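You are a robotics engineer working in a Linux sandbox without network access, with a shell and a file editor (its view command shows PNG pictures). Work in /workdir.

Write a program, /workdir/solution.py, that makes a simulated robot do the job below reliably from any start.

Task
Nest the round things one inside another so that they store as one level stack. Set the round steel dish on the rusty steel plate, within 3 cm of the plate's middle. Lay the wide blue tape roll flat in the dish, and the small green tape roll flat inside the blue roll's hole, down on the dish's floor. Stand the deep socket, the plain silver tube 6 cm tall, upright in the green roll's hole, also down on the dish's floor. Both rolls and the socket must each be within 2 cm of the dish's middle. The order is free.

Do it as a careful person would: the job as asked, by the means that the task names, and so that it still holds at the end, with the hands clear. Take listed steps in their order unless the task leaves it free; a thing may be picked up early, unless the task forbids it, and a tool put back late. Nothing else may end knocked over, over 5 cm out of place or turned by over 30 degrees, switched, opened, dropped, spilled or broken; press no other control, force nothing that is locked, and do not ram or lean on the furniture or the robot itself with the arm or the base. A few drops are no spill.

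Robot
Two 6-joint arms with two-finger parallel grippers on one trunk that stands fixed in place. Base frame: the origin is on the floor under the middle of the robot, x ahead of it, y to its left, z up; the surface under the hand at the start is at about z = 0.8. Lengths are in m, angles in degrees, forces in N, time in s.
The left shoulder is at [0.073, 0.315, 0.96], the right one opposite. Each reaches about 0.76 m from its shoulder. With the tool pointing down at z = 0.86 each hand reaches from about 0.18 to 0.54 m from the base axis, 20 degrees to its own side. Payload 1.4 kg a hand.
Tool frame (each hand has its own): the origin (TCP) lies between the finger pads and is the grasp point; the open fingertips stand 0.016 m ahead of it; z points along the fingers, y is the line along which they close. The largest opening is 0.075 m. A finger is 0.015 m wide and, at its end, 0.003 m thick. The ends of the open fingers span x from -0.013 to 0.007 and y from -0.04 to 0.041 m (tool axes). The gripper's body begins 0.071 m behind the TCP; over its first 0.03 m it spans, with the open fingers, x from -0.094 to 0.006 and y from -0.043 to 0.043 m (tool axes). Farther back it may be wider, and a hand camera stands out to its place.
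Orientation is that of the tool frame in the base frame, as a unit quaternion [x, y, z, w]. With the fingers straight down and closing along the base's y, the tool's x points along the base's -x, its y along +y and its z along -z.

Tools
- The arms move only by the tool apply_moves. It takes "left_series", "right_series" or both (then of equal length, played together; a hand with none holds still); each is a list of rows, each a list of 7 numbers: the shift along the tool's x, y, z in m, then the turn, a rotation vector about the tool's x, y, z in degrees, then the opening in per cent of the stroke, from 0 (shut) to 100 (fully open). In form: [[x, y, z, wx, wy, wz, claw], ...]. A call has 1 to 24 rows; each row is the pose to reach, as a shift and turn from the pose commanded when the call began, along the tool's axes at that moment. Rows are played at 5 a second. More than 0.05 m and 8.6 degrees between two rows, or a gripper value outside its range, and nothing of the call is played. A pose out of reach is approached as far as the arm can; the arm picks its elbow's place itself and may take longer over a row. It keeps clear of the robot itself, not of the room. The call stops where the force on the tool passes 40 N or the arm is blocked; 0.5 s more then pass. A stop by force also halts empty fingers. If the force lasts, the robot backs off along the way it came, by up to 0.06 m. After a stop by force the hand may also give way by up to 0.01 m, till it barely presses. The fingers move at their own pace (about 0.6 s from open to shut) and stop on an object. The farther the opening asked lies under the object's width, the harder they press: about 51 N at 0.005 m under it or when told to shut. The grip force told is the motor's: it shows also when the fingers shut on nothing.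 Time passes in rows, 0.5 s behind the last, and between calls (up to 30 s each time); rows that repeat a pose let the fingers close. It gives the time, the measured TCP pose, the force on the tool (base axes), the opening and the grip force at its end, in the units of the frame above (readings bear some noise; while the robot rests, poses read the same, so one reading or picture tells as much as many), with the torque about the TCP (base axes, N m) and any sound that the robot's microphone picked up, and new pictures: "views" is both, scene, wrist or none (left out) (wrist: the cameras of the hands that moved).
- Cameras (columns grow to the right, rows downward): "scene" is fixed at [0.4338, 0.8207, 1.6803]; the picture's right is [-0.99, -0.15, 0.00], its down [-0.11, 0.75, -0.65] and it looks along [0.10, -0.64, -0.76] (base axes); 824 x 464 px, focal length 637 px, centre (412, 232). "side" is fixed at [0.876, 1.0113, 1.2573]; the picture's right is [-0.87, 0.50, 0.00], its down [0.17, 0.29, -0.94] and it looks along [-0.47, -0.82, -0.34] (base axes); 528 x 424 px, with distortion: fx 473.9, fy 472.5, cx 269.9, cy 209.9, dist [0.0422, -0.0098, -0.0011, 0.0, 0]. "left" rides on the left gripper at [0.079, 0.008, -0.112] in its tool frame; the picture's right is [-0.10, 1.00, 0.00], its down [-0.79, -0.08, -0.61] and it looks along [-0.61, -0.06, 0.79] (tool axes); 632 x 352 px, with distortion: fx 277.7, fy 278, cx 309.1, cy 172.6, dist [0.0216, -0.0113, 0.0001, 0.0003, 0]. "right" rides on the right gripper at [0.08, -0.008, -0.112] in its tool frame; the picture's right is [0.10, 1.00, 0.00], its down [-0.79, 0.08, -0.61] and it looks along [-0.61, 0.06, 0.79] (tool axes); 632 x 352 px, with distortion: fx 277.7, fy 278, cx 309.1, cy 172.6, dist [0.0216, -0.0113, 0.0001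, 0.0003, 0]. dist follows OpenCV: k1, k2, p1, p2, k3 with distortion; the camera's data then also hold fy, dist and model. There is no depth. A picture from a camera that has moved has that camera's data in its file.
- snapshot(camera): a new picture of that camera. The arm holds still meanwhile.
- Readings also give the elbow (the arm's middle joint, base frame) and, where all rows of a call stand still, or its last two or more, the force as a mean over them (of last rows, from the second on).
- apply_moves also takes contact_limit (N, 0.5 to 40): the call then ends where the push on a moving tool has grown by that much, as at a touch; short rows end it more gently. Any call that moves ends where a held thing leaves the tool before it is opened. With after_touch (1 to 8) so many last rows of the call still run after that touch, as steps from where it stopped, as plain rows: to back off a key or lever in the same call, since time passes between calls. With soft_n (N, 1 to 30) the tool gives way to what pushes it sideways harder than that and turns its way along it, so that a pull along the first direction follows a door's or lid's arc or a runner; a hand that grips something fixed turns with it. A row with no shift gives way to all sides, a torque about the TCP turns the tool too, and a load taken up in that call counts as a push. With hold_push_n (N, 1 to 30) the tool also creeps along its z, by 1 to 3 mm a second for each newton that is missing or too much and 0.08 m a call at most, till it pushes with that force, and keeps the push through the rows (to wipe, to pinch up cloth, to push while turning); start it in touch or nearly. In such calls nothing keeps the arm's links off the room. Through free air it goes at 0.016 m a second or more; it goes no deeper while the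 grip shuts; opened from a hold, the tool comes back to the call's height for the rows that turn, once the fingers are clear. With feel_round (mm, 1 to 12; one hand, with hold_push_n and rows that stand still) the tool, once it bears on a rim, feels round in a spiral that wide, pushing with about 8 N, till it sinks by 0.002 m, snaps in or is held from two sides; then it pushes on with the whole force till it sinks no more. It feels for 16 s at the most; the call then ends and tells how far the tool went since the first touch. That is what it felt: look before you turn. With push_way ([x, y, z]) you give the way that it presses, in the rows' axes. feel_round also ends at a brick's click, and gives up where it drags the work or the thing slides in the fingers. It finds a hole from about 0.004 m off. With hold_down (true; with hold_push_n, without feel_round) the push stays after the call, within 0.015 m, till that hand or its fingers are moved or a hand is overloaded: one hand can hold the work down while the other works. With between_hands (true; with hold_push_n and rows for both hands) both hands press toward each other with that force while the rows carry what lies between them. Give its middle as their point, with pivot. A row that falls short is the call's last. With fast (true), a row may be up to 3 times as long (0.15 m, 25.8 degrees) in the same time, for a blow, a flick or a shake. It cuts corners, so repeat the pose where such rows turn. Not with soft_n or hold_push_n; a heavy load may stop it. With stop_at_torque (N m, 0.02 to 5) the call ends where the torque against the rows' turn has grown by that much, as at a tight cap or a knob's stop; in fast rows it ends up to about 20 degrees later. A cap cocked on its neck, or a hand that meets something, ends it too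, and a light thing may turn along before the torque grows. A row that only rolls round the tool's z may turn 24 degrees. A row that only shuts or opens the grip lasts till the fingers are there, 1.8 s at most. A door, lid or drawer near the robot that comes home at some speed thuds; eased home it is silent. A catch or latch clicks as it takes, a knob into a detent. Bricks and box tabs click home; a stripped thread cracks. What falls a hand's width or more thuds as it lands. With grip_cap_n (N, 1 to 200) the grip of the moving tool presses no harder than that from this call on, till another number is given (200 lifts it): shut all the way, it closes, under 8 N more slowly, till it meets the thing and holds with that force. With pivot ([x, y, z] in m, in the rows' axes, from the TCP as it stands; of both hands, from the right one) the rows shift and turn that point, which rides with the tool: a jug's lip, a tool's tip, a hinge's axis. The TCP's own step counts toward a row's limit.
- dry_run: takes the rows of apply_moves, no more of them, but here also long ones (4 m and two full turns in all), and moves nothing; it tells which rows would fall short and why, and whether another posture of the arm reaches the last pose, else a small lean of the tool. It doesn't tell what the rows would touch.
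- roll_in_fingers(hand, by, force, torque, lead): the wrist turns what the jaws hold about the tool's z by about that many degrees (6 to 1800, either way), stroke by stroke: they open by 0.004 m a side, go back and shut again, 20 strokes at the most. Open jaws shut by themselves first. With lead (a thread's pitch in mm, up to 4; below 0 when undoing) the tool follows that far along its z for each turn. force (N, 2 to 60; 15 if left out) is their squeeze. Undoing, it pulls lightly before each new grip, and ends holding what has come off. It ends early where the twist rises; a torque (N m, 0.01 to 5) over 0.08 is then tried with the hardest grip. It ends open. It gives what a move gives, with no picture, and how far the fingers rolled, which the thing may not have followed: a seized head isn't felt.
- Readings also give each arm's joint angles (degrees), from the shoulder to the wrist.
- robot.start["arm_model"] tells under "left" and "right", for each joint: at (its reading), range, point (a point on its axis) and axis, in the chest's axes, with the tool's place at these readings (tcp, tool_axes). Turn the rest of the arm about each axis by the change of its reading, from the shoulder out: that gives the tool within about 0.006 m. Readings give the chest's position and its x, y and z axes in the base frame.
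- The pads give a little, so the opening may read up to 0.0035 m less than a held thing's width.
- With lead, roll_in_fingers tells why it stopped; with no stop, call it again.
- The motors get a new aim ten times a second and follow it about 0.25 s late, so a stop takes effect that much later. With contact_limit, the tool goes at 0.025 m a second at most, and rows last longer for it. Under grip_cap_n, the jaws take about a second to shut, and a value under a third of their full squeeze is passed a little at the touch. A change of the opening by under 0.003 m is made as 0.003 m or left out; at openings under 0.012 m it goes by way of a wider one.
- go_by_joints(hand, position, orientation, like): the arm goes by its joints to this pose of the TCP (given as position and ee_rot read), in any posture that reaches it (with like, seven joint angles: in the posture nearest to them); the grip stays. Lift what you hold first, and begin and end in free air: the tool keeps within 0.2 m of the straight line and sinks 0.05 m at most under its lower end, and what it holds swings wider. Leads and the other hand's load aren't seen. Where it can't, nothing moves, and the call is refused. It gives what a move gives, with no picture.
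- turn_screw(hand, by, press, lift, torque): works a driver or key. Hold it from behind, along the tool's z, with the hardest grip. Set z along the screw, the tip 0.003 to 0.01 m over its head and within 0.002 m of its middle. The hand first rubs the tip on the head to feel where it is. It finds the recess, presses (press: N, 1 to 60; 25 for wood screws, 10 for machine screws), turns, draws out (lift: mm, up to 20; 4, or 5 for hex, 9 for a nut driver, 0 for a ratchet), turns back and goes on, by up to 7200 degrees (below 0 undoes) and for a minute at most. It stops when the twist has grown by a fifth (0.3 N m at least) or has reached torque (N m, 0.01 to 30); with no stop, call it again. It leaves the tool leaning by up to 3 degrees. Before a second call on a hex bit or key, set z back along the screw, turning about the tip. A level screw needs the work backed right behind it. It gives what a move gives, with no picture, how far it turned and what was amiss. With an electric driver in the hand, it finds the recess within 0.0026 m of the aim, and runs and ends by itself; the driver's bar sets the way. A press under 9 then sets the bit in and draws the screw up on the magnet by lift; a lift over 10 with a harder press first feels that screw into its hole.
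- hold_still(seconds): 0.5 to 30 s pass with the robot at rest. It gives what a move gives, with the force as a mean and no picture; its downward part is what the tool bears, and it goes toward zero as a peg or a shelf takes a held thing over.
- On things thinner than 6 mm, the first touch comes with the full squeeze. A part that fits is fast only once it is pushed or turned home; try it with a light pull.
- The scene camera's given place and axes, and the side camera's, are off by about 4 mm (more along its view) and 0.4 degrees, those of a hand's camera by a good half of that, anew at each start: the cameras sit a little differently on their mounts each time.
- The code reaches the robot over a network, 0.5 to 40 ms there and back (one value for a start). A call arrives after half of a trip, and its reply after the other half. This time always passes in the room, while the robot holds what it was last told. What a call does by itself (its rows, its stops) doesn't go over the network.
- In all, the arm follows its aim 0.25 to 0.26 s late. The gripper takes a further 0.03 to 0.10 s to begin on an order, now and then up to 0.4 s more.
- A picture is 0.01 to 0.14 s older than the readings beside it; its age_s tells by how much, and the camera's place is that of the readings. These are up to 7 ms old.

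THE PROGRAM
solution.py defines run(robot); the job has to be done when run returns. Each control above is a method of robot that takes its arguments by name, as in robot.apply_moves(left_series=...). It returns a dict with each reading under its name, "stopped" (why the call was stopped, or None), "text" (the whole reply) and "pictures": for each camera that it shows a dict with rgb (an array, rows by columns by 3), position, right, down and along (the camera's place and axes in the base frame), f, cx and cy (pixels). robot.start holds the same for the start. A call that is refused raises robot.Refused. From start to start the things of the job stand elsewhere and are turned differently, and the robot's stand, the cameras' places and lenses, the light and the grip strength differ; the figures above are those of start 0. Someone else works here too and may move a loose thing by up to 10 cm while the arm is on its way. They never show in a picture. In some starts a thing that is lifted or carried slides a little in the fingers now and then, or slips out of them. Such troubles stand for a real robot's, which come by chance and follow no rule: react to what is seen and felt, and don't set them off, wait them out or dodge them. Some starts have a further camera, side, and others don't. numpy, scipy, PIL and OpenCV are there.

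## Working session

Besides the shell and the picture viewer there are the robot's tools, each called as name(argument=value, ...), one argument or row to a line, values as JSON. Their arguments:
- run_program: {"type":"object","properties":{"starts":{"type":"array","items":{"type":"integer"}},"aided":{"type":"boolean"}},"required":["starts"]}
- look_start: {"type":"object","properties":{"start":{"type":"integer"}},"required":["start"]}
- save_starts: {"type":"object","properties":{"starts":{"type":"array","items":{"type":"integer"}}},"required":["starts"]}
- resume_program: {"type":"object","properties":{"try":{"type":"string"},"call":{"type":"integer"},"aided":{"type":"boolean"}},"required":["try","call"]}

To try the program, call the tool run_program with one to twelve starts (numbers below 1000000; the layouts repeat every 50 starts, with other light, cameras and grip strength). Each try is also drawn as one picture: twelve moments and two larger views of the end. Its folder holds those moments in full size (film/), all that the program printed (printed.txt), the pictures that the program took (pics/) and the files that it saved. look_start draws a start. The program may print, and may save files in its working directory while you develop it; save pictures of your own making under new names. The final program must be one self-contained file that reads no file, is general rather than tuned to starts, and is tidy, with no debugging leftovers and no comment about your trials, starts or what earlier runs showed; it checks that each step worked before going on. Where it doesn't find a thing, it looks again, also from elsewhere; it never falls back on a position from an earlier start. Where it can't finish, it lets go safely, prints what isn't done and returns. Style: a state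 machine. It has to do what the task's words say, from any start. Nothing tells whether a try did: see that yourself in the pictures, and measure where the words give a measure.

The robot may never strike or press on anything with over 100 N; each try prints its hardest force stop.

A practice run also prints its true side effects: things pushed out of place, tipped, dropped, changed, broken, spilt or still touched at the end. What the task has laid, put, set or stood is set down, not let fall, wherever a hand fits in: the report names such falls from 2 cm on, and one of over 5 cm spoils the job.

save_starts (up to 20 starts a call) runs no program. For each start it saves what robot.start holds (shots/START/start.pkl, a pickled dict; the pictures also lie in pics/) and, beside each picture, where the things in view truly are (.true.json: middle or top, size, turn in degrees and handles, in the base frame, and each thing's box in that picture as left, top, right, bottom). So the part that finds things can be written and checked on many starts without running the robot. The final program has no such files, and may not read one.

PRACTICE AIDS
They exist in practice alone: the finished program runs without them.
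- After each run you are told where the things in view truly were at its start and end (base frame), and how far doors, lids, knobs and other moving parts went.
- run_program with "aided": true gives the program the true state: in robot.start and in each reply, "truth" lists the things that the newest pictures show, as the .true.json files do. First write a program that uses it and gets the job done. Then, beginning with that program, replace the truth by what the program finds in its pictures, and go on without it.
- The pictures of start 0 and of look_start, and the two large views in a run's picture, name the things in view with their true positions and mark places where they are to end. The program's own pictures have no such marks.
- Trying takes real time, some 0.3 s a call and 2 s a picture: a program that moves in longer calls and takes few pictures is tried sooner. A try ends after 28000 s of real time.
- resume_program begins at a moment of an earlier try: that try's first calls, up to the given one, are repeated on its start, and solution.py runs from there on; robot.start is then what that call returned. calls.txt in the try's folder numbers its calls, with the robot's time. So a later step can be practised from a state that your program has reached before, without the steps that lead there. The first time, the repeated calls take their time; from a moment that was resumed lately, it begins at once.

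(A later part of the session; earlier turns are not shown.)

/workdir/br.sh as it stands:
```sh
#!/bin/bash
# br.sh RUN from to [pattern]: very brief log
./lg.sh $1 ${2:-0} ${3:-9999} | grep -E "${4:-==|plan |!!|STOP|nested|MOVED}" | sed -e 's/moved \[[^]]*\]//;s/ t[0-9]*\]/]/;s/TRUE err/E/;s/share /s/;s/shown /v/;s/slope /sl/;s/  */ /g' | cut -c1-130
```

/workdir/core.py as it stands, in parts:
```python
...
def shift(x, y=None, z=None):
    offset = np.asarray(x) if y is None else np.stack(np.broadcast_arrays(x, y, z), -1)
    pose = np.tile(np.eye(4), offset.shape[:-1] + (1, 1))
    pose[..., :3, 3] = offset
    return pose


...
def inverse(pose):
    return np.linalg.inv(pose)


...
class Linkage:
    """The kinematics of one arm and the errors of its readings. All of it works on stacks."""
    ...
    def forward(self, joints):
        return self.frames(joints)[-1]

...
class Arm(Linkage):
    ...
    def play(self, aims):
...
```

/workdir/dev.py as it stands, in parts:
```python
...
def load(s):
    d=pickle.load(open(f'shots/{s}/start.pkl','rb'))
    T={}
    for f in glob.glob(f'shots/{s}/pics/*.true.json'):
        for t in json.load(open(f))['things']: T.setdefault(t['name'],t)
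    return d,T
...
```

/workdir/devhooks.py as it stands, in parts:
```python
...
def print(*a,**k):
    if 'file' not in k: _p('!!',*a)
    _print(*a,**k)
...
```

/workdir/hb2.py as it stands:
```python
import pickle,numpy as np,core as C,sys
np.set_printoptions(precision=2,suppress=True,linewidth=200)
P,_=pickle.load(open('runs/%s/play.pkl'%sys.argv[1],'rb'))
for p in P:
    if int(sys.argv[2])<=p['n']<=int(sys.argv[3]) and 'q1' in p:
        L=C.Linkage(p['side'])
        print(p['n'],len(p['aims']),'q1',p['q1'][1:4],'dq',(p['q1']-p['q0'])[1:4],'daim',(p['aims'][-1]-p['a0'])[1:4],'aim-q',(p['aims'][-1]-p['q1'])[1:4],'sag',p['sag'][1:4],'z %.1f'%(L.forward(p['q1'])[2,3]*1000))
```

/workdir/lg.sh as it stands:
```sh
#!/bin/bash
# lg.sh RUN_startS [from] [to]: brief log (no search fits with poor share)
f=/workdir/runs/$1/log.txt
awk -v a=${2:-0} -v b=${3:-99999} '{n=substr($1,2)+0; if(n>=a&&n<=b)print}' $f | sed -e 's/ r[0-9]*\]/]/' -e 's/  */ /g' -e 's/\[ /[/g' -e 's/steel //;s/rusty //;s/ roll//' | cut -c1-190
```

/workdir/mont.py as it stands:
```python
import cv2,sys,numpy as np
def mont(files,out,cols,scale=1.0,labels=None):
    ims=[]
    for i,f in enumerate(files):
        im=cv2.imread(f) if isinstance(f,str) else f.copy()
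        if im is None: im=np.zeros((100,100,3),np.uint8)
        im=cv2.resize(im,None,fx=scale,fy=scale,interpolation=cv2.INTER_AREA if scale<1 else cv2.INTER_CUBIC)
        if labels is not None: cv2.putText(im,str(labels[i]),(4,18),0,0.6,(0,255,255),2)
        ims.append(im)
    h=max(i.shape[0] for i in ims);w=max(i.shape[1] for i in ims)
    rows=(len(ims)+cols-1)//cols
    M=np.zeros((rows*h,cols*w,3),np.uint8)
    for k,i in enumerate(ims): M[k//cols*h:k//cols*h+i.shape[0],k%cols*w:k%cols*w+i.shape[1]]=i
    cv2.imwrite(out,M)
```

```bash
cd /workdir; ./br.sh 025_start167 0 400 "!!|STOP|plan |MOVED|furn"; ./lg.sh 025_start167 160 280 | grep -v "fit dish\|seat\|fit plate" | cut -c1-150 | head -120
```

```text
[0] !! NOSIDE
[40] furniture {'cardboard box': array([868.8, -66. ]), 'plank': array([863.8, 784. ]), 'red pail': array([712., -448.])}
[51] plan left cost 3.6 tilt 25 spot None q [19.1 19.8 117.5 17.7 98.4 -19.9]
[80] plan left cost 8.6 tilt 40 spot None q [-2.5 61.4 54.1 23.8 90.9 2.9]
[112] plan right cost 3.7 tilt 25 spot None q [9. 27. 108.9 20.4 89.2 -5. ]
[150] plan left cost 13.7 tilt 86 spot [438.3 -250. ] q [17.7 59. 47.4 -13.5 87. 0.8]
[161] !! grasp: the left hand is blocked
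[178] MOVED socket [455. -264. 825.] [460. -265. 812.] yaw -123.0 -135.0 tilt 90
[191] plan left cost 9.1 tilt 30 spot [488.3 200. ] q [58. 63.7 63.3 -7.2 100.5 7.5]
[201] plan left cost 9.1 tilt 30 spot [488.3 200. ] q [58.2 63.3 63.9 -7.5 100.6 7.6]
[211] plan left cost 9.1 tilt 30 spot [488.3 200. ] q [58.1 63.3 64. -7.5 100.6 7.6]
[221] plan left cost 9.1 tilt 30 spot [488.3 200. ] q [58.2 63.7 63.2 -7.1 100.7 7.6]
[231] plan left cost 9.1 tilt 30 spot [488.3 200. ] q [58.1 63.2 64.2 -7.6 100.6 7.6]
[241] plan left cost 9.1 tilt 30 spot [488.3 200. ] q [58.1 63.2 64.3 -7.7 100.6 7.6]
[251] plan left cost 9.1 tilt 30 spot [488.3 200. ] q [58.2 63.5 63.5 -7.3 100.7 7.6]
[261] plan left cost 9.1 tilt 30 spot [488.3 200. ] q [58.1 63.1 64.5 -7.8 100.6 7.6]
[271] plan left cost 9.1 tilt 30 spot [488.3 200. ] q [58.2 63.4 63.7 -7.4 100.6 7.6]
[276] !! Not in place: socket
[161 t324] !! grasp: the left hand is blocked
[161 t324] == RECOVER socket
[162 t325] grip 0.0 width 0.0223
[163 t325] hand socket [163] at [764.9 64.7 995.5] slope 1.8 share 0.37 shown 0.14 moved [0.5 0.2 -0.6] TRUE err [0.8 0.5 3.5] 3
[163 t325] wide socket [163] at [763.1 66.1 991.8] slope 1.9 share 0.47 shown 0.14 moved [-1.3 1.6 1.7] TRUE err [-1. 1.7 -0.2] 3
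[165 t329] == PLACE socket
[168 t342] travel left [430.6 -243.6 890.3] tilt 84 dq [0.1 0.3 0.2 1.4 -0.1 0.3]
[170 t344] settled [433.4 -245.1 901.1] err [0.5 0.7 -3.2 0.4 0.3 0.1]
[171 t344] hand socket [171] at [436.8 -250.2 842.5] slope 1.0 share 0.44 shown 0.50 moved [-1.7 -1.4 0.8] TRUE err [-16.7 17. -4.5] 61
[171 t344] wide socket [171] at [448.4 -261.6 834.3] slope 1.1 share 0.55 shown 0.71 moved [9.9 -12.8 -1.5] TRUE err [-5.1 5.8 -12.7] 61
[172 t346] settled [433.4 -245.1 886.1] err [0.9 0.8 -1. 0. 0.2 0.2]
[173 t346] hand socket [173] at [437. -250.3 828.7] slope 1.2 share 0.33 shown 0.50 moved [-2. -1.2 -0.3] TRUE err [-16.5 17.1 -6.3] 62
[173 t346] wide socket [173] at [436.3 -249. 823.1] slope 0.6 share 0.60 shown 0.52 moved [-2.7 0.1 0. ] TRUE err [-17.6 18.3 -11.9] 62
[174 t349] settled [433.4 -245.1 861.1] err [0.8 0.9 -2.4 0.5 0.1 -0. ]
[176 t351] hand socket [176] at [440.7 -249. 789.4] slope 0.4 share 0.31 shown 0.51 moved [1.4 -1.6 -3. ] TRUE err [-15.1 15.9 -9.6] 61
[176 t351] wide socket [176] at [432.2 -241.1 781.2] slope 1.4 share 0.57 shown 0.41 moved [-7.1 6.4 -5.3] TRUE err [-24.2 24.5 -17.8] 61
[178 t354] MOVED socket [455. -264. 825.] [460. -265. 812.] yaw -123.0 -135.0 tilt 90
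[178 t354] grip 0.044 width 0.0443
[179 t357] settled [433.8 -242.9 890.8] err [-0.4 0.8 -4.3 0. 0. -0.1]
[179 t357] == CHECK socket
[181 t366] travel left [543.6 -51.9 927. ] tilt 30 dq [0. -0.3 0. -0. 0. -0. ]
[182 t366] nested ['dish', 'green', 'blue roll']
[182 t366] == CHOOSE socket
[182 t366] == PLAN socket
[184 t376] travel left [257.8 414. 979.4] tilt 20 dq [-0.2 -0.5 0. -0.1 -0.1 -0.3]
[185 t380] travel right [417.7 -252.9 926.2] tilt 10 dq [0. 0.1 -0.1 0.3 -0.1 0.2]
[186 t380] fit socket [186] at [443.1 -248.5 799.8] slope 0.3 share 0.29 shown 0.95 moved [3.8 -1.1 -0.2] TRUE err [-17. 16.3 17.8] 90
[186 t380] fit socket [186] at [509.8 -128. 827.2] slope 0.1 share 0.70 shown 0.55 moved [-0.7 -0.5 -0. ] TRUE err [49.8 137. 45.2] 90
[187 t384] travel right [454.7 -286.1 878.5] tilt 10 dq [0.1 0.2 -0.4 -0. 0. 0.3]
[189 t390] travel right [436.2 -257.9 877.7] tilt 10 dq [0. -0.2 0.4 -0.3 0.1 0.1]
[191 t398] travel right [260.9 -419.2 982.6] tilt 22 dq [0. -0.2 -0.3 0.3 0.1 0.2]
[191 t398] plan left cost 9.1 tilt 30 spot [488.3 200. ] q [58. 63.7 63.3 -7.2 100.5 7.5]
[191 t398] == GRASP socket
[193 t409] travel left [441.1 -256. 862.9] tilt 60 dq [-0.1 -0.1 -0.3 0.4 -0.1 0.2]
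[194 t409] == CHOOSE socket
[194 t409] == PLAN socket
[196 t420] travel left [257.5 414.2 979.6] tilt 20 dq [-0.3 -0.4 -0.1 0.1 -0.1 -0.3]
[197 t424] travel right [419. -249.3 881.3] tilt 0 dq [-0. -0. 0. 0.3 0. -0.1]
[199 t428] travel right [408.4 -246. 909.4] tilt 10 dq [-0. 0.2 -0.2 0.2 0.1 -0.1]
[201 t436] travel right [260.3 -419.1 980.6] tilt 22 dq [-0.1 -0.2 0.1 0.1 -0.1 -0.2]
[201 t436] plan left cost 9.1 tilt 30 spot [488.3 200. ] q [58.2 63.3 63.9 -7.5 100.6 7.6]
[201 t436] == GRASP socket
[203 t446] travel left [437.8 -257. 862.8] tilt 60 dq [0.1 0. -0.4 0.4 0.1 0. ]
[204 t446] == CHOOSE socket
[204 t446] == PLAN socket
[206 t458] travel left [258. 414.3 978.8] tilt 20 dq [-0.2 -0.2 -0. -0. 0. -0.2]
[207 t462] travel right [417.7 -249. 880.4] tilt 0 dq [-0.1 -0.2 0.4 -0.3 -0.1 0. ]
[209 t466] travel right [407. -241.7 908.5] tilt 10 dq [0.3 -0.1 0.5 -0.4 -0.2 -0.2]
[211 t473] travel right [260.2 -420. 981.5] tilt 22 dq [-0.3 -0.3 0. 0. -0.1 -0.2]
[211 t473] plan left cost 9.1 tilt 30 spot [488.3 200. ] q [58.1 63.3 64. -7.5 100.6 7.6]
[211 t473] == GRASP socket
[213 t484] travel left [438. -256.4 861.4] tilt 60 dq [0.1 0.1 -0.4 0.4 0.2 0.1]
[214 t484] == CHOOSE socket
[214 t484] == PLAN socket
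[216 t496] travel left [258.4 414.2 977.7] tilt 20 dq [-0.1 -0.4 0.4 -0.6 -0. -0.3]
[217 t500] travel right [417.8 -249.1 880.8] tilt 0 dq [-0. 0.1 -0.2 0.3 0.1 0.1]
[219 t504] travel right [408.7 -244.4 909.4] tilt 10 dq [0. 0.2 -0.2 -0. -0.2 -0.1]
[221 t511] travel right [261.6 -420.2 981.6] tilt 22 dq [0. 0.1 -0.3 0. 0.2 0.1]
[221 t511] plan left cost 9.1 tilt 30 spot [488.3 200. ] q [58.2 63.7 63.2 -7.1 100.7 7.6]
[221 t511] == GRASP socket
[223 t522] travel left [438.9 -258.8 863.6] tilt 60 dq [0. 0.1 -0.6 0.5 0. 0.3]
[224 t522] == CHOOSE socket
[224 t522] == PLAN socket
[226 t533] travel left [257.1 413.7 978. ] tilt 20 dq [-0.3 -0.4 0.3 -0.1 -0.2 -0.3]
[227 t537] travel right [416.9 -250.7 881.5] tilt 0 dq [0. -0.2 0.2 0.1 0.1 0. ]
[229 t541] travel right [408.1 -243.1 907.8] tilt 10 dq [0.3 0.1 0.3 -0.5 0. -0.1]
[231 t548] travel right [262.7 -419.2 982.2] tilt 22 dq [0.2 0.2 -0.6 0.2 0.2 0.3]
[231 t548] plan left cost 9.1 tilt 30 spot [488.3 200. ] q [58.1 63.2 64.2 -7.6 100.6 7.6]
[231 t548] == GRASP socket
[233 t559] travel left [437.8 -255.7 861.5] tilt 60 dq [0.1 0. -0.2 0.3 0.1 0.1]
[234 t559] == CHOOSE socket
[234 t559] == PLAN socket
[236 t571] travel left [258. 413.1 977.8] tilt 20 dq [0.2 -0.5 0.4 -0.4 0.2 0.1]
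[237 t575] travel right [417.8 -248.1 881.3] tilt 0 dq [-0. -0. -0.1 0.2 -0.1 0.1]
[239 t579] travel right [406.1 -242. 909.1] tilt 10 dq [0.2 0.2 -0.1 -0. -0.1 -0.3]
[241 t586] travel right [260.9 -418.8 981.6] tilt 22 dq [0.2 -0.2 -0.1 0.1 0.2 0.1]
[241 t586] plan left cost 9.1 tilt 30 spot [488.3 200. ] q [58.1 63.2 64.3 -7.7 100.6 7.6]
[241 t586] == GRASP socket
[243 t596] travel left [438. -256.1 863.5] tilt 60 dq [0.1 -0.2 0.1 -0.2 0. 0. ]
[244 t596] == CHOOSE socket
[244 t596] == PLAN socket
[246 t608] travel left [257.8 413.9 979.2] tilt 20 dq [-0.1 -0.2 -0.1 0.1 -0.1 -0.3]
[247 t612] travel right [417.8 -247.3 879.3] tilt 0 dq [0.1 0.1 0.2 -0.2 -0. 0.2]
[249 t616] travel right [406.7 -243.4 909.3] tilt 10 dq [-0.1 0.2 -0.2 0. 0. -0.1]
[251 t623] travel right [260.8 -418.9 981.4] tilt 22 dq [0.1 -0.1 -0.2 0.2 0.1 0.1]
[251 t623] plan left cost 9.1 tilt 30 spot [488.3 200. ] q [58.2 63.5 63.5 -7.3 100.7 7.6]
[251 t623] == GRASP socket
[253 t634] travel left [439.5 -258.3 864.6] tilt 60 dq [0. 0. -0.5 0.2 0. 0.3]
[254 t634] == CHOOSE socket
[254 t634] == PLAN socket
[256 t646] travel left [257.4 413.5 978.2] tilt 20 dq [-0.1 -0.6 0.3 -0.2 0. -0. ]
[257 t650] travel right [417.5 -250.9 879.8] tilt 0 dq [-0.2 0. 0.3 -0.1 0. 0. ]
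[259 t654] travel right [408.6 -242.4 908.7] tilt 10 dq [0.2 0.3 -0.1 -0.1 -0.2 -0.1]
[261 t660] travel right [261.4 -419.6 981.8] tilt 22 dq [-0. -0.1 -0.2 0. 0. 0.1]
[261 t660] plan left cost 9.1 tilt 30 spot [488.3 200. ] q [58.1 63.1 64.5 -7.8 100.6 7.6]
[261 t660] == GRASP socket
[263 t671] travel left [439.1 -254.6 860.8] tilt 60 dq [-0. 0.2 -0.3 0.3 -0.1 0. ]
[264 t671] == CHOOSE socket
[264 t671] == PLAN socket
[266 t683] travel left [258.3 413.8 979.2] tilt 20 dq [-0.1 -0.5 0.1 -0.2 -0.1 -0.2]
[267 t687] travel right [416.6 -247.7 879.8] tilt 0 dq [0. -0.2 0.6 -0.3 0.1 0.2]
[269 t691] travel right [406. -244.8 909.6] tilt 10 dq [-0.1 0.1 -0.1 0. -0.1 -0.5]
[271 t698] travel right [261.1 -420.2 982.2] tilt 22 dq [-0.1 -0.2 -0.2 0.1 0. -0.1]
[271 t698] plan left cost 9.1 tilt 30 spot [488.3 200. ] q [58.2 63.4 63.7 -7.4 100.6 7.6]
[271 t698] == GRASP socket
[273 t709] travel left [437.9 -257.1 862.3] tilt 60 dq [0.1 0. -0.5 0.7 -0. 0.3]
[274 t709] == CHOOSE socket
[274 t709] == FINISH socket
[276 t720] travel left [258.7 414.4 978.5] tilt 20 dq [-0.1 -0.3 0.2 -0.4 -0. -0.4]
[276 t720] !! Not in place: socket
```

View /workdir/runs/025_start167/film.png

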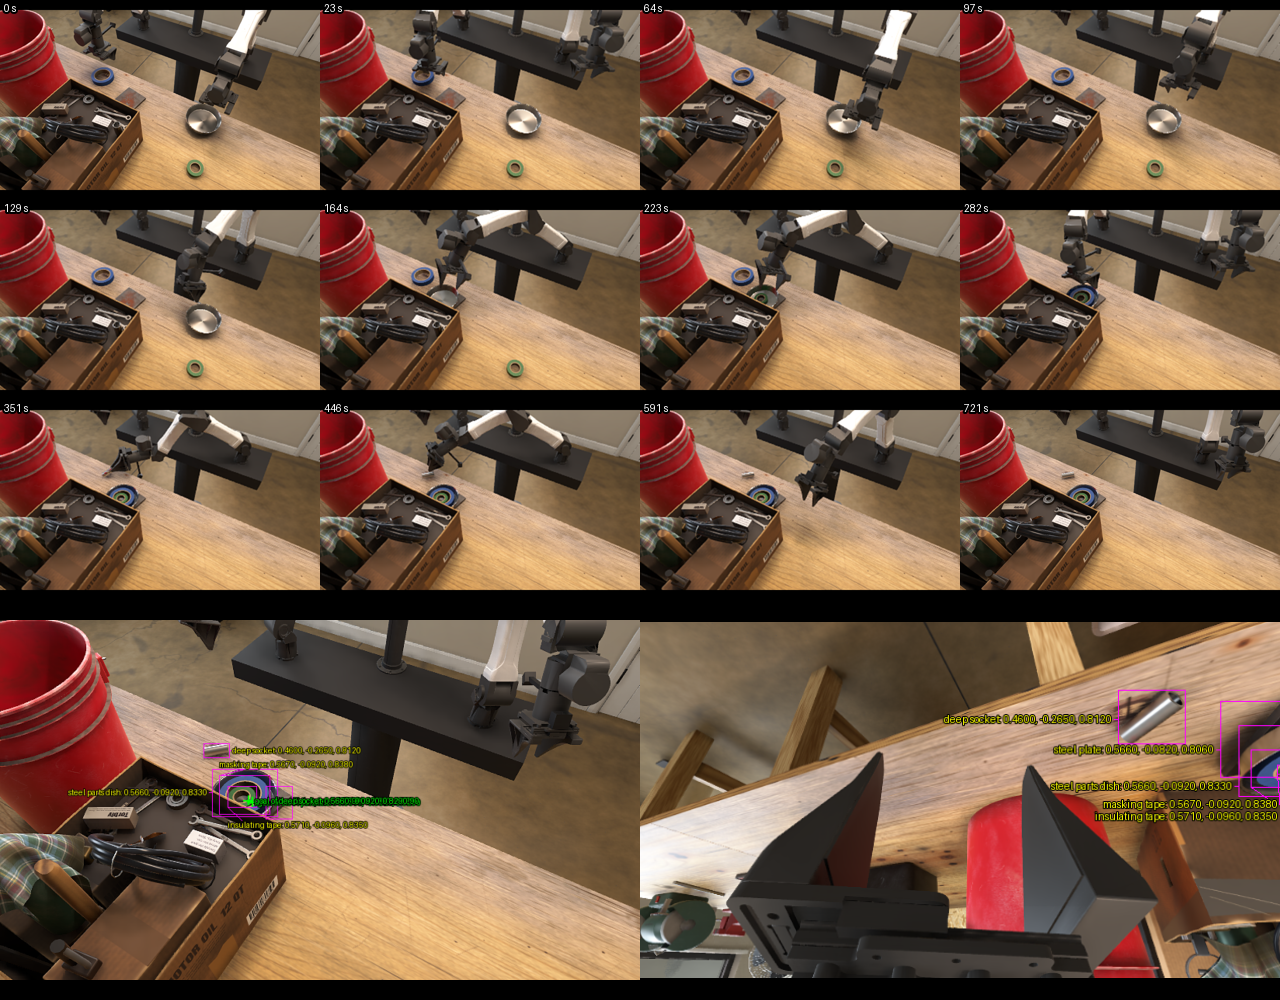

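```bash
cd /workdir; ./lg.sh 025_start167 147 161 | cut -c1-150; python3 hb2.py 025_start167 151 168; grep -a "cal " runs/025_start167/log.txt; for r in 023_start0; do python3 hb2.py $r 183 196; done
```

```text
[147 t292] travel right [260.6 -420.2 982.2] tilt 22 dq [-0.2 -0.3 -0.2 0.1 0. -0.1]
[149 t301] travel left [685.7 102.4 1080.8] tilt 61 dq [-0. 0.2 -0.7 -0.1 -0. 0.1]
[150 t301] fit socket [150] at [767.1 65.3 964.5] slope 0.1 share 0.95 shown 0.75 moved [-1.2 1.1 0.5] TRUE err [-1. 0.3 0.5] 0
[150 t301] fit socket [150] at [757.7 -81.6 963.8] slope 0.1 share 0.63 shown 0.75 moved [-5.6 17.3 -0.2] TRUE err [-10.3 -146.6 -0.2] 0
[150 t301] plan left cost 13.7 tilt 86 spot [438.3 -250. ] q [17.7 59. 47.4 -13.5 87. 0.8]
[150 t301] == GRASP socket
[152 t311] travel left [759.9 69.4 1071.6] tilt 86 dq [-0.1 -0.5 0.4 -0.1 -0.1 -0.4]
[155 t315] settled [760.5 67.7 1047. ] err [-0. -0.8 -2.3 -0.1 0.1 -0.1]
[158 t319] settled [760.5 67.7 1020.6] err [0. -1.1 2.7 -0.4 -0.5 -0.1]
[159 t320] grip 0.0 width 0.0223
[161 t324] !! grasp: the left hand is blocked
[161 t324] == RECOVER socket
151 16 q1 [59.79 34.5  -1.46] dq [  9.42  -9.45 -12.82] daim [  9.61  -9.61 -12.69] aim-q [ 1.01 -0.56 -0.43] sag [-0.17  0.31 -0.24] z 1078.7
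152 6 q1 [59.28 41.48 -7.03] dq [-0.51  6.98 -5.57] daim [-2.46  8.08 -6.04] aim-q [-0.94  0.55 -0.9 ] sag [-0.04  0.21 -0.23] z 1048.7
153 3 q1 [59.27 41.54 -7.16] dq [-0.01  0.07 -0.13] daim [-0.05  0.   -0.11] aim-q [-0.98  0.48 -0.88] sag [-0.1   0.18 -0.33] z 1048.8
154 3 q1 [59.15 41.7  -7.81] dq [-0.13  0.15 -0.66] daim [-0.05 -0.93 -0.07] aim-q [-0.91 -0.6  -0.3 ] sag [-0.15  0.18 -0.41] z 1051.8
155 6 q1 [ 58.66  47.67 -13.15] dq [-0.49  5.98 -5.33] daim [-0.11  6.86 -5.93] aim-q [-0.53  0.29 -0.9 ] sag [-0.17  0.1  -0.32] z 1028.9
156 3 q1 [ 58.98  47.48 -14.04] dq [ 0.31 -0.19 -0.9 ] daim [ 1.51 -0.97 -0.08] aim-q [ 0.66 -0.49 -0.08] sag [-0.09  0.03 -0.4 ] z 1030.3
157 3 q1 [ 58.96  47.49 -14.03] dq [-0.02  0.01  0.01] daim [0.   0.   0.64] aim-q [ 0.68 -0.5   0.55] sag [-0.07  0.01 -0.26] z 1030.4
158 3 q1 [ 58.95  47.5  -14.03] dq [-0.  0.  0.] daim [0. 0. 0.] aim-q [ 0.68 -0.5   0.55] sag [-0.07  0.01 -0.12] z 1030.4
159 9 q1 [60.84 33.65 -0.27] dq [  1.89 -13.85  13.76] daim [  1.17 -13.25  11.66] aim-q [-0.04  0.1  -1.56] sag [-0.07  0.01 -0.12] z 1067.9
160 3 q1 [60.67 35.34 -1.05] dq [-0.17  1.69 -0.78] daim [-1.45  0.94 -0.86] aim-q [-1.31 -0.65 -1.63] sag [-0.25  0.15 -1.03] z 1059.0
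161 3 q1 [60.61 35.39 -1.11] dq [-0.06  0.06 -0.06] daim [0. 0. 0.] aim-q [-1.25 -0.71 -1.57] sag [-0.35 -0.46 -1.12] z 1059.5
163 11 q1 [68.51 13.83 16.35] dq [  7.9  -21.56  17.46] daim [  6.15 -18.59  16.5 ] aim-q [-3.    2.26 -2.53] sag [-0.35 -0.46 -1.12] z 1069.2
165 18 q1 [ 31.21  83.86 -18.47] dq [-34.84  63.31 -31.58] daim [-36.45  70.44 -32.2 ] aim-q [0.85 0.41 2.62] sag [0. 0. 0.] z 1065.2
166 18 q1 [ 41.07  87.87 -28.57] dq [  9.86   4.01 -10.11] daim [  9.51   3.36 -14.48] aim-q [ 0.5  -0.23 -1.75] sag [ 0.04 -0.01  1.74] z 965.5
167 18 q1 [ 52.36  90.69 -47.89] dq [ 11.28   2.82 -19.32] daim [ 11.15   3.06 -19.5 ] aim-q [ 0.36  0.01 -1.93] sag [-0.01 -0.21 -0.26] z 896.7
168 4 q1 [ 52.24  90.65 -48.7 ] dq [-0.12 -0.03 -0.81] daim [-1.44 -0.96 -0.73] aim-q [-0.95 -0.91 -1.85] sag [-0.09 -0.27 -0.98] z 901.6
[22 t46 r75] cal right views 8 bias [-0.  -0.2 -0.1 -1.3 -1.7 -0.5] mount [-0.2  0.8  1. ] edge 390
[40 t89 r121] cal left views 8 bias [-0.  -0.2  0.1  0.5  0.7 -0.9] mount [-1.1 -1.3  2.2] edge 390
183 16 q1 [61.55 31.06  1.68] dq [  9.8  -10.8  -11.39] daim [ 10.13 -10.87 -12.08] aim-q [ 0.83  0.21 -0.94] sag [-0.09  0.32 -0.17] z 1072.9
184 6 q1 [60.11 40.56 -5.92] dq [-1.45  9.5  -7.61] daim [-2.87  8.96 -6.53] aim-q [-0.6  -0.33  0.13] sag [-0.03  0.4  -0.3 ] z 1041.7
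185 3 q1 [60.15 39.66 -5.33] dq [ 0.04 -0.9   0.59] daim [ 0.   -1.46  0.71] aim-q [-0.64 -0.89  0.25] sag [-0.   -0.16 -0.09] z 1046.4
186 6 q1 [ 60.06  44.58 -10.43] dq [-0.09  4.92 -5.09] daim [-0.24  7.17 -6.64] aim-q [-0.79  1.35 -1.3 ] sag [-0.   -0.23 -0.07] z 1026.6
187 3 q1 [ 60.05  45.58 -11.33] dq [-0.01  1.   -0.9 ] daim [ 0.    0.52 -0.41] aim-q [-0.78  0.88 -0.81] sag [-0.03  0.29 -0.48] z 1021.9
188 3 q1 [ 60.06  45.6  -11.42] dq [ 0.01  0.02 -0.09] daim [0. 0. 0.] aim-q [-0.79  0.86 -0.72] sag [-0.03  0.33 -0.5 ] z 1022.0
189 9 q1 [61.77 32.86  1.08] dq [  1.71 -12.74  12.5 ] daim [  3.26 -15.44  13.1 ] aim-q [ 0.76 -1.84 -0.12] sag [-0.03  0.33 -0.5 ] z 1057.5
190 4 q1 [62.46 31.33  1.76] dq [ 0.69 -1.53  0.68] daim [ 0.   -0.68  0.  ] aim-q [ 0.07 -0.98 -0.8 ] sag [-0.   -0.6  -0.47] z 1059.0
191 4 q1 [62.42 29.6   2.75] dq [-0.04 -1.73  0.99] daim [-1.42  0.   -0.52] aim-q [-1.31  0.75 -2.31] sag [-0.   -0.59 -0.47] z 1070.0
193 24 q1 [ 27.41 101.27 -33.97] dq [-35.01  71.67 -36.72] daim [-33.35  70.16 -35.98] aim-q [ 0.35 -0.76 -1.57] sag [-0.17 -0.59 -1.32] z 1024.7
194 24 q1 [ 51.23  92.08 -48.7 ] dq [ 23.82  -9.19 -14.73] daim [ 23.85  -8.13 -15.05] aim-q [ 0.37  0.3  -1.9 ] sag [-0.21 -0.52 -1.32] z 902.0
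196 4 q1 [ 51.68  92.74 -49.3 ] dq [ 0.45  0.66 -0.6 ] daim [ 0.51  0.58 -0.4 ] aim-q [ 0.43  0.23 -1.69] sag [-0.23 -0.43 -1.4 ] z 894.6
```

```bash
cd /workdir; cat > rim.py <<'E'
import pickle,glob,numpy as np,core as C
from dev import load
o=[]
for run in sorted(glob.glob('runs/02[135-9]_*')+glob.glob('runs/03*')):
    try: P,_=pickle.load(open(run+'/play.pkl','rb'))
    except Exception: continue
    s=int(run.split('start')[1])%50
    if s>=40: continue
    so=np.array(load(s)[1]['deep socket']['centre']);start=None
    for p in P:
        if p['load']!='socket' or 'q1' not in p: start=None;continue
        L=C.Linkage(p['side'])
        if start is None:
            start=L.forward(p['q0'])
            if start[2,3]<1: start=None;continue
            lie=C.inverse(start)@C.shift(so-[0,0,.03]);low=[]
        # the path that was meant: aims less their mean lead, ending where the arm truly ended
        qs=p['aims']-(p['aims'][-1]-p['q1']);qs=np.vstack([np.linspace(a,b,5) for a,b in zip(qs,qs[1:])]) if len(qs)>1 else qs
        b=(L.forward(qs)@lie)[:,:3,3];m=(np.abs(b[:,0]-(so[0]-.083))<.015)&(b[:,1]<so[1]+.04)|(np.abs(b[:,1]-so[1]-.025)<.014)&(b[:,0]>so[0]-.095)
        if m.any(): o.append((round((b[m,2].min()-1.01)*1000),run[5:8]+run[14:],round(so[0]*1000)))
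print(sorted(o))
E
python3 rim.py
```

```text
[(-1, '02183', 718), (-1, '025164', 718), (1, '023153', 718), (5, '021118', 718), (5, '023131', 718), (6, '021121', 718), (6, '023130', 668), (7, '023174', 768), (8, '02186', 718), (9, '025167', 768), (10, '023166', 768), (12, '025151', 718), (13, '025180', 668), (16, '02184', 668), (20, '02189', 668), (20, '0235', 718), (20, '025175', 618), (20, '025178', 668), (22, '0230', 768), (22, '025162', 618), (24, '02179', 668), (25, '025165', 668), (25, '025169', 618), (28, '02185', 618), (29, '02187', 668), (29, '02325', 618), (29, '02372', 618), (29, '0239', 668), (30, '023152', 668), (31, '025156', 668), (31, '025170', 668), (32, '023107', 668), (33, '025155', 718), (34, '02182', 668)]
```

```bash
cd /workdir; ./lg.sh 025_start156 0 64 | grep -v "share 0.[0-6]" | cut -c1-150; grep -ah "furniture" runs/025*/log.txt | sed 's/.*furniture//;s/array//g;s/.plank.[^)]*)//' | paste - <(for s in $(ls runs | grep ^025 | sed 's/.*start//'); do python3 -c "
from dev import load;c=load($s%50)[1]['deep socket']['centre'];print($s,'true',round(1000*c[0]+99),round(1000*c[1]-132),'pail',round(1000*c[0]-44),round(1000*c[1]-515))"; done)
```

```text
[0 t0] !! NOSIDE
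[0 t0] == SURVEY 
[6 t10] fit blue [5] at [333. -144.1 799.8] slope 0.1 share 1.00 shown 1.00 moved [2. -2.1 -0.2] TRUE err [3. 16.9 0.3] 0
[6 t10] fit green [5] at [751.2 285.1 799.8] slope 0.1 share 0.98 shown 1.00 moved [3.2 0.1 -0.2] TRUE err [1.2 17.1 0.3] 0
[6 t10] fit plate [5] at [373.2 68.8 799.7] slope 0.5 share 1.00 shown 1.00 moved [1.5 0. -0.3] TRUE err [2.3 15.7 -0.3] 0
[6 t10] fit plate [5] at [373.2 68.8 799.7] slope 0.5 share 1.00 shown 1.00 moved [-14.5 26. -0.3] TRUE err [2.3 15.7 -0.3] 0
[8 t27] travel right [395.7 -112.2 911.2] tilt 0 dq [-0.1 0.1 -0.2 0.1 0.1 0.2]
[10 t31] travel right [389.1 -90.7 872.5] tilt 35 dq [-0.1 -0.2 0.1 0. 0.4 -0.2]
[12 t36] travel right [372.3 -105.2 877.4] tilt 30 dq [-0.2 0.1 0.3 -0.4 -0.2 -0.2]
[14 t39] travel right [371.5 -66.6 911.1] tilt 0 dq [0.1 -0.1 0. 0.1 0.2 0.1]
[16 t42] travel right [407.4 -48.6 912.2] tilt 0 dq [0. 0. -0.4 0.3 -0.2 0.1]
[18 t44] travel right [388.8 -20.6 897.3] tilt 15 dq [-0.1 0.1 0. 0. 0.1 -0.1]
[19 t44] !! survey: the right hand sees too little of the bench
[19 t44] == RECOVER 
[19 t44] == SURVEY 
[23 t58] travel right [260.1 -415. 977.1] tilt 19 dq [-0.1 0.4 0. 0.1 -0.2 0.1]
[25 t58] fit blue [24] at [333. -144.1 799.8] slope 0.0 share 1.00 shown 1.00 moved [2. -2.1 -0.2] TRUE err [3. 16.9 0.3] 0
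[25 t58] fit green [24] at [751.2 285.1 799.8] slope 0.1 share 0.99 shown 1.00 moved [3.2 0.1 -0.2] TRUE err [1.2 17.1 0.3] 0
[25 t58] fit plate [24] at [373.2 68.7 799.7] slope 0.5 share 1.00 shown 1.00 moved [1.5 -0. -0.3] TRUE err [2.2 15.7 -0.3] 0
[25 t58] fit plate [24] at [373.2 68.7 799.7] slope 0.5 share 1.00 shown 1.00 moved [-14.5 26. -0.3] TRUE err [2.2 15.7 -0.3] 0
[27 t76] travel right [395.6 -111.9 910.8] tilt 0 dq [0. 0.2 -0.3 0.1 0.2 0.1]
[29 t80] travel right [389.5 -89. 872.1] tilt 35 dq [0. 0. -0.1 -0.1 0.1 -0.4]
[31 t84] travel right [372.4 -104.6 878.1] tilt 30 dq [-0.1 0.2 -0. -0.2 -0.3 -0.2]
[33 t87] travel right [372.6 -66.6 911.4] tilt 0 dq [-0.1 -0. -0.2 0.1 0. 0.2]
[35 t90] travel right [407.7 -49.3 911.7] tilt 0 dq [-0.1 -0.3 0.3 -0.2 -0.2 0.4]
[37 t92] travel right [389. -20.1 897.6] tilt 15 dq [-0. 0.2 -0.1 0.1 0.1 -0.1]
[38 t92] cal right views 6 bias [-0. 0. 0.1 2.1 -1.9 -0.6] mount [0.7 1.5 -0. ] edge 285
[40 t105] travel right [264.2 -409.6 974.8] tilt 18 dq [0.2 0.2 0.1 0. -0.2 0. ]
[41 t108] travel left [381.9 335. 902.6] tilt 10 dq [-0.2 0.1 0.1 0.1 -0.1 0.1]
[43 t111] travel left [412.4 283.4 909.6] tilt 0 dq [0.1 0.4 -0.3 0.1 0. 0.1]
[45 t114] travel left [390.6 315.6 879.6] tilt 30 dq [0. -0.1 -0. 0.1 0.2 0.3]
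[47 t119] travel left [374.6 237.5 872.6] tilt 35 dq [-0.1 -0.3 -0. 0.5 -0.3 -0.3]
[49 t123] travel left [376. 169.5 877.6] tilt 30 dq [0. 0.1 0.3 -0.5 -0.2 -0.4]
[51 t126] travel left [405.4 185.6 909.7] tilt 0 dq [0.1 -0.1 0.4 -0.6 0.2 0.3]
[53 t130] travel left [403.3 170.1 910.5] tilt 0 dq [0.2 0.3 -0.3 0.2 -0.1 0.5]
[55 t132] travel left [383. 93.2 897.4] tilt 15 dq [-0.1 0.2 -0.1 0.2 -0.4 -0.2]
[56 t132] cal left views 8 bias [0. -0.2 0.2 0.8 -0.4 -1.7] mount [1.7 -0.2 0. ] edge 285
[56 t132] fit dish [30] at [353.8 415.9 800.1] slope 0.6 share 0.97 shown 0.59 moved [1.8 6.9 0.1] TRUE err [-6.4 3.8 0.1] 0
[56 t132] fit dish [30] at [353.8 416. 800.2] slope 0.6 share 0.97 shown 0.59 moved [-6.2 -23. 0.2] TRUE err [-6.4 4. 0.2] 0
[56 t132] furniture {'cardboard box': array([768., 54.]), 'plank': array([763., 904.]), 'red pail': array([624., -336.])}
[56 t132] == CHOOSE 
[56 t132] == PLAN dish
[57 t140] travel left [323.1 105.7 933.9] tilt 10 dq [0.1 -0.1 0.3 0.1 0.1 0.1]
[58 t140] fit plate [58] at [370.7 47.9 801.1] slope 1.1 share 0.95 shown 0.98 moved [1. -1.6 1.1] TRUE err [-0.2 -5.3 1.1] 0
[58 t140] fit plate [58] at [370.7 47.8 801.1] slope 1.1 share 0.95 shown 0.98 moved [-15. 24.4 1.1] TRUE err [-0.2 -5.3 1.1] 0
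[59 t146] travel left [300.3 395.2 960.4] tilt 10 dq [-0. -0.2 -0.1 0. 0.2 0.1]
[60 t146] fit dish [60] at [359. 413.4 800.5] slope 0.8 share 0.93 shown 0.95 moved [5.2 -2.5 0.5] TRUE err [-1.2 1.2 0.5] 0
[60 t146] plan left cost 2.4 tilt 19 spot None q [-43.3 11.9 126.2 29.6 75. 6.3]
[60 t146] == GRASP dish
[61 t149] travel left [295.1 468.8 878.1] tilt 19 dq [-0. 0.2 0.2 -0.1 0.1 -0.2]
[62 t149] fit dish [62] at [358. 413.1 800.1] slope 0.4 share 0.92 shown 0.69 moved [-1. -0.3 0.1] TRUE err [-1.9 1. 0.1] 0
[63 t151] settled [299.7 465.2 861.6] err [-0.5 -0.3 -0.7 0. 0.1 0. ]
[64 t152] settled [304.3 460.5 838.7] err [0.3 -0.8 -0.7 -0.1 0. -0.3]
 {'cardboard box': ([819.9, -67.9]), , 'red pail': ([ 664., -456.])}	151 true 817 -67 pail 674 -450
 {'cardboard box': ([ 820.5, -121.8]), , 'red pail': ([ 664., -504.])}	155 true 817 -117 pail 674 -500
 {'cardboard box': ([768.,  54.]), , 'red pail': ([ 624., -336.])}	156 true 767 33 pail 624 -350
 {'cardboard box': ([722.8, -19.1]), , 'red pail': ([ 568., -400.])}	162 true 717 -17 pail 574 -400
 {'cardboard box': ([821.2, -66.7]), , 'red pail': ([ 664., -448.])}	164 true 817 -67 pail 674 -450
 {'cardboard box': ([768.9, -70. ]), , 'red pail': ([ 624., -448.])}	165 true 767 -67 pail 624 -450
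 {'cardboard box': ([868.8, -66. ]), , 'red pail': ([ 712., -448.])}	167 true 867 -67 pail 724 -450
 {'cardboard box': ([719.6, -20. ]), , 'red pail': ([ 568., -400.])}	169 true 717 -17 pail 574 -400
 {'cardboard box': ([770.8, -66.8]), , 'red pail': ([ 616., -448.])}	170 true 767 -67 pail 624 -450
 {'cardboard box': ([721.7, -18.1]), , 'red pail': ([ 568., -400.])}	175 true 717 -17 pail 574 -400
 {'cardboard box': ([771.9, -65.1]), , 'red pail': ([ 624., -440.])}	178 true 767 -67 pail 624 -450
 {'cardboard box': ([771.9, -69.5]), , 'red pail': ([ 608., -448.])}	180 true 767 -67 pail 624 -450
```

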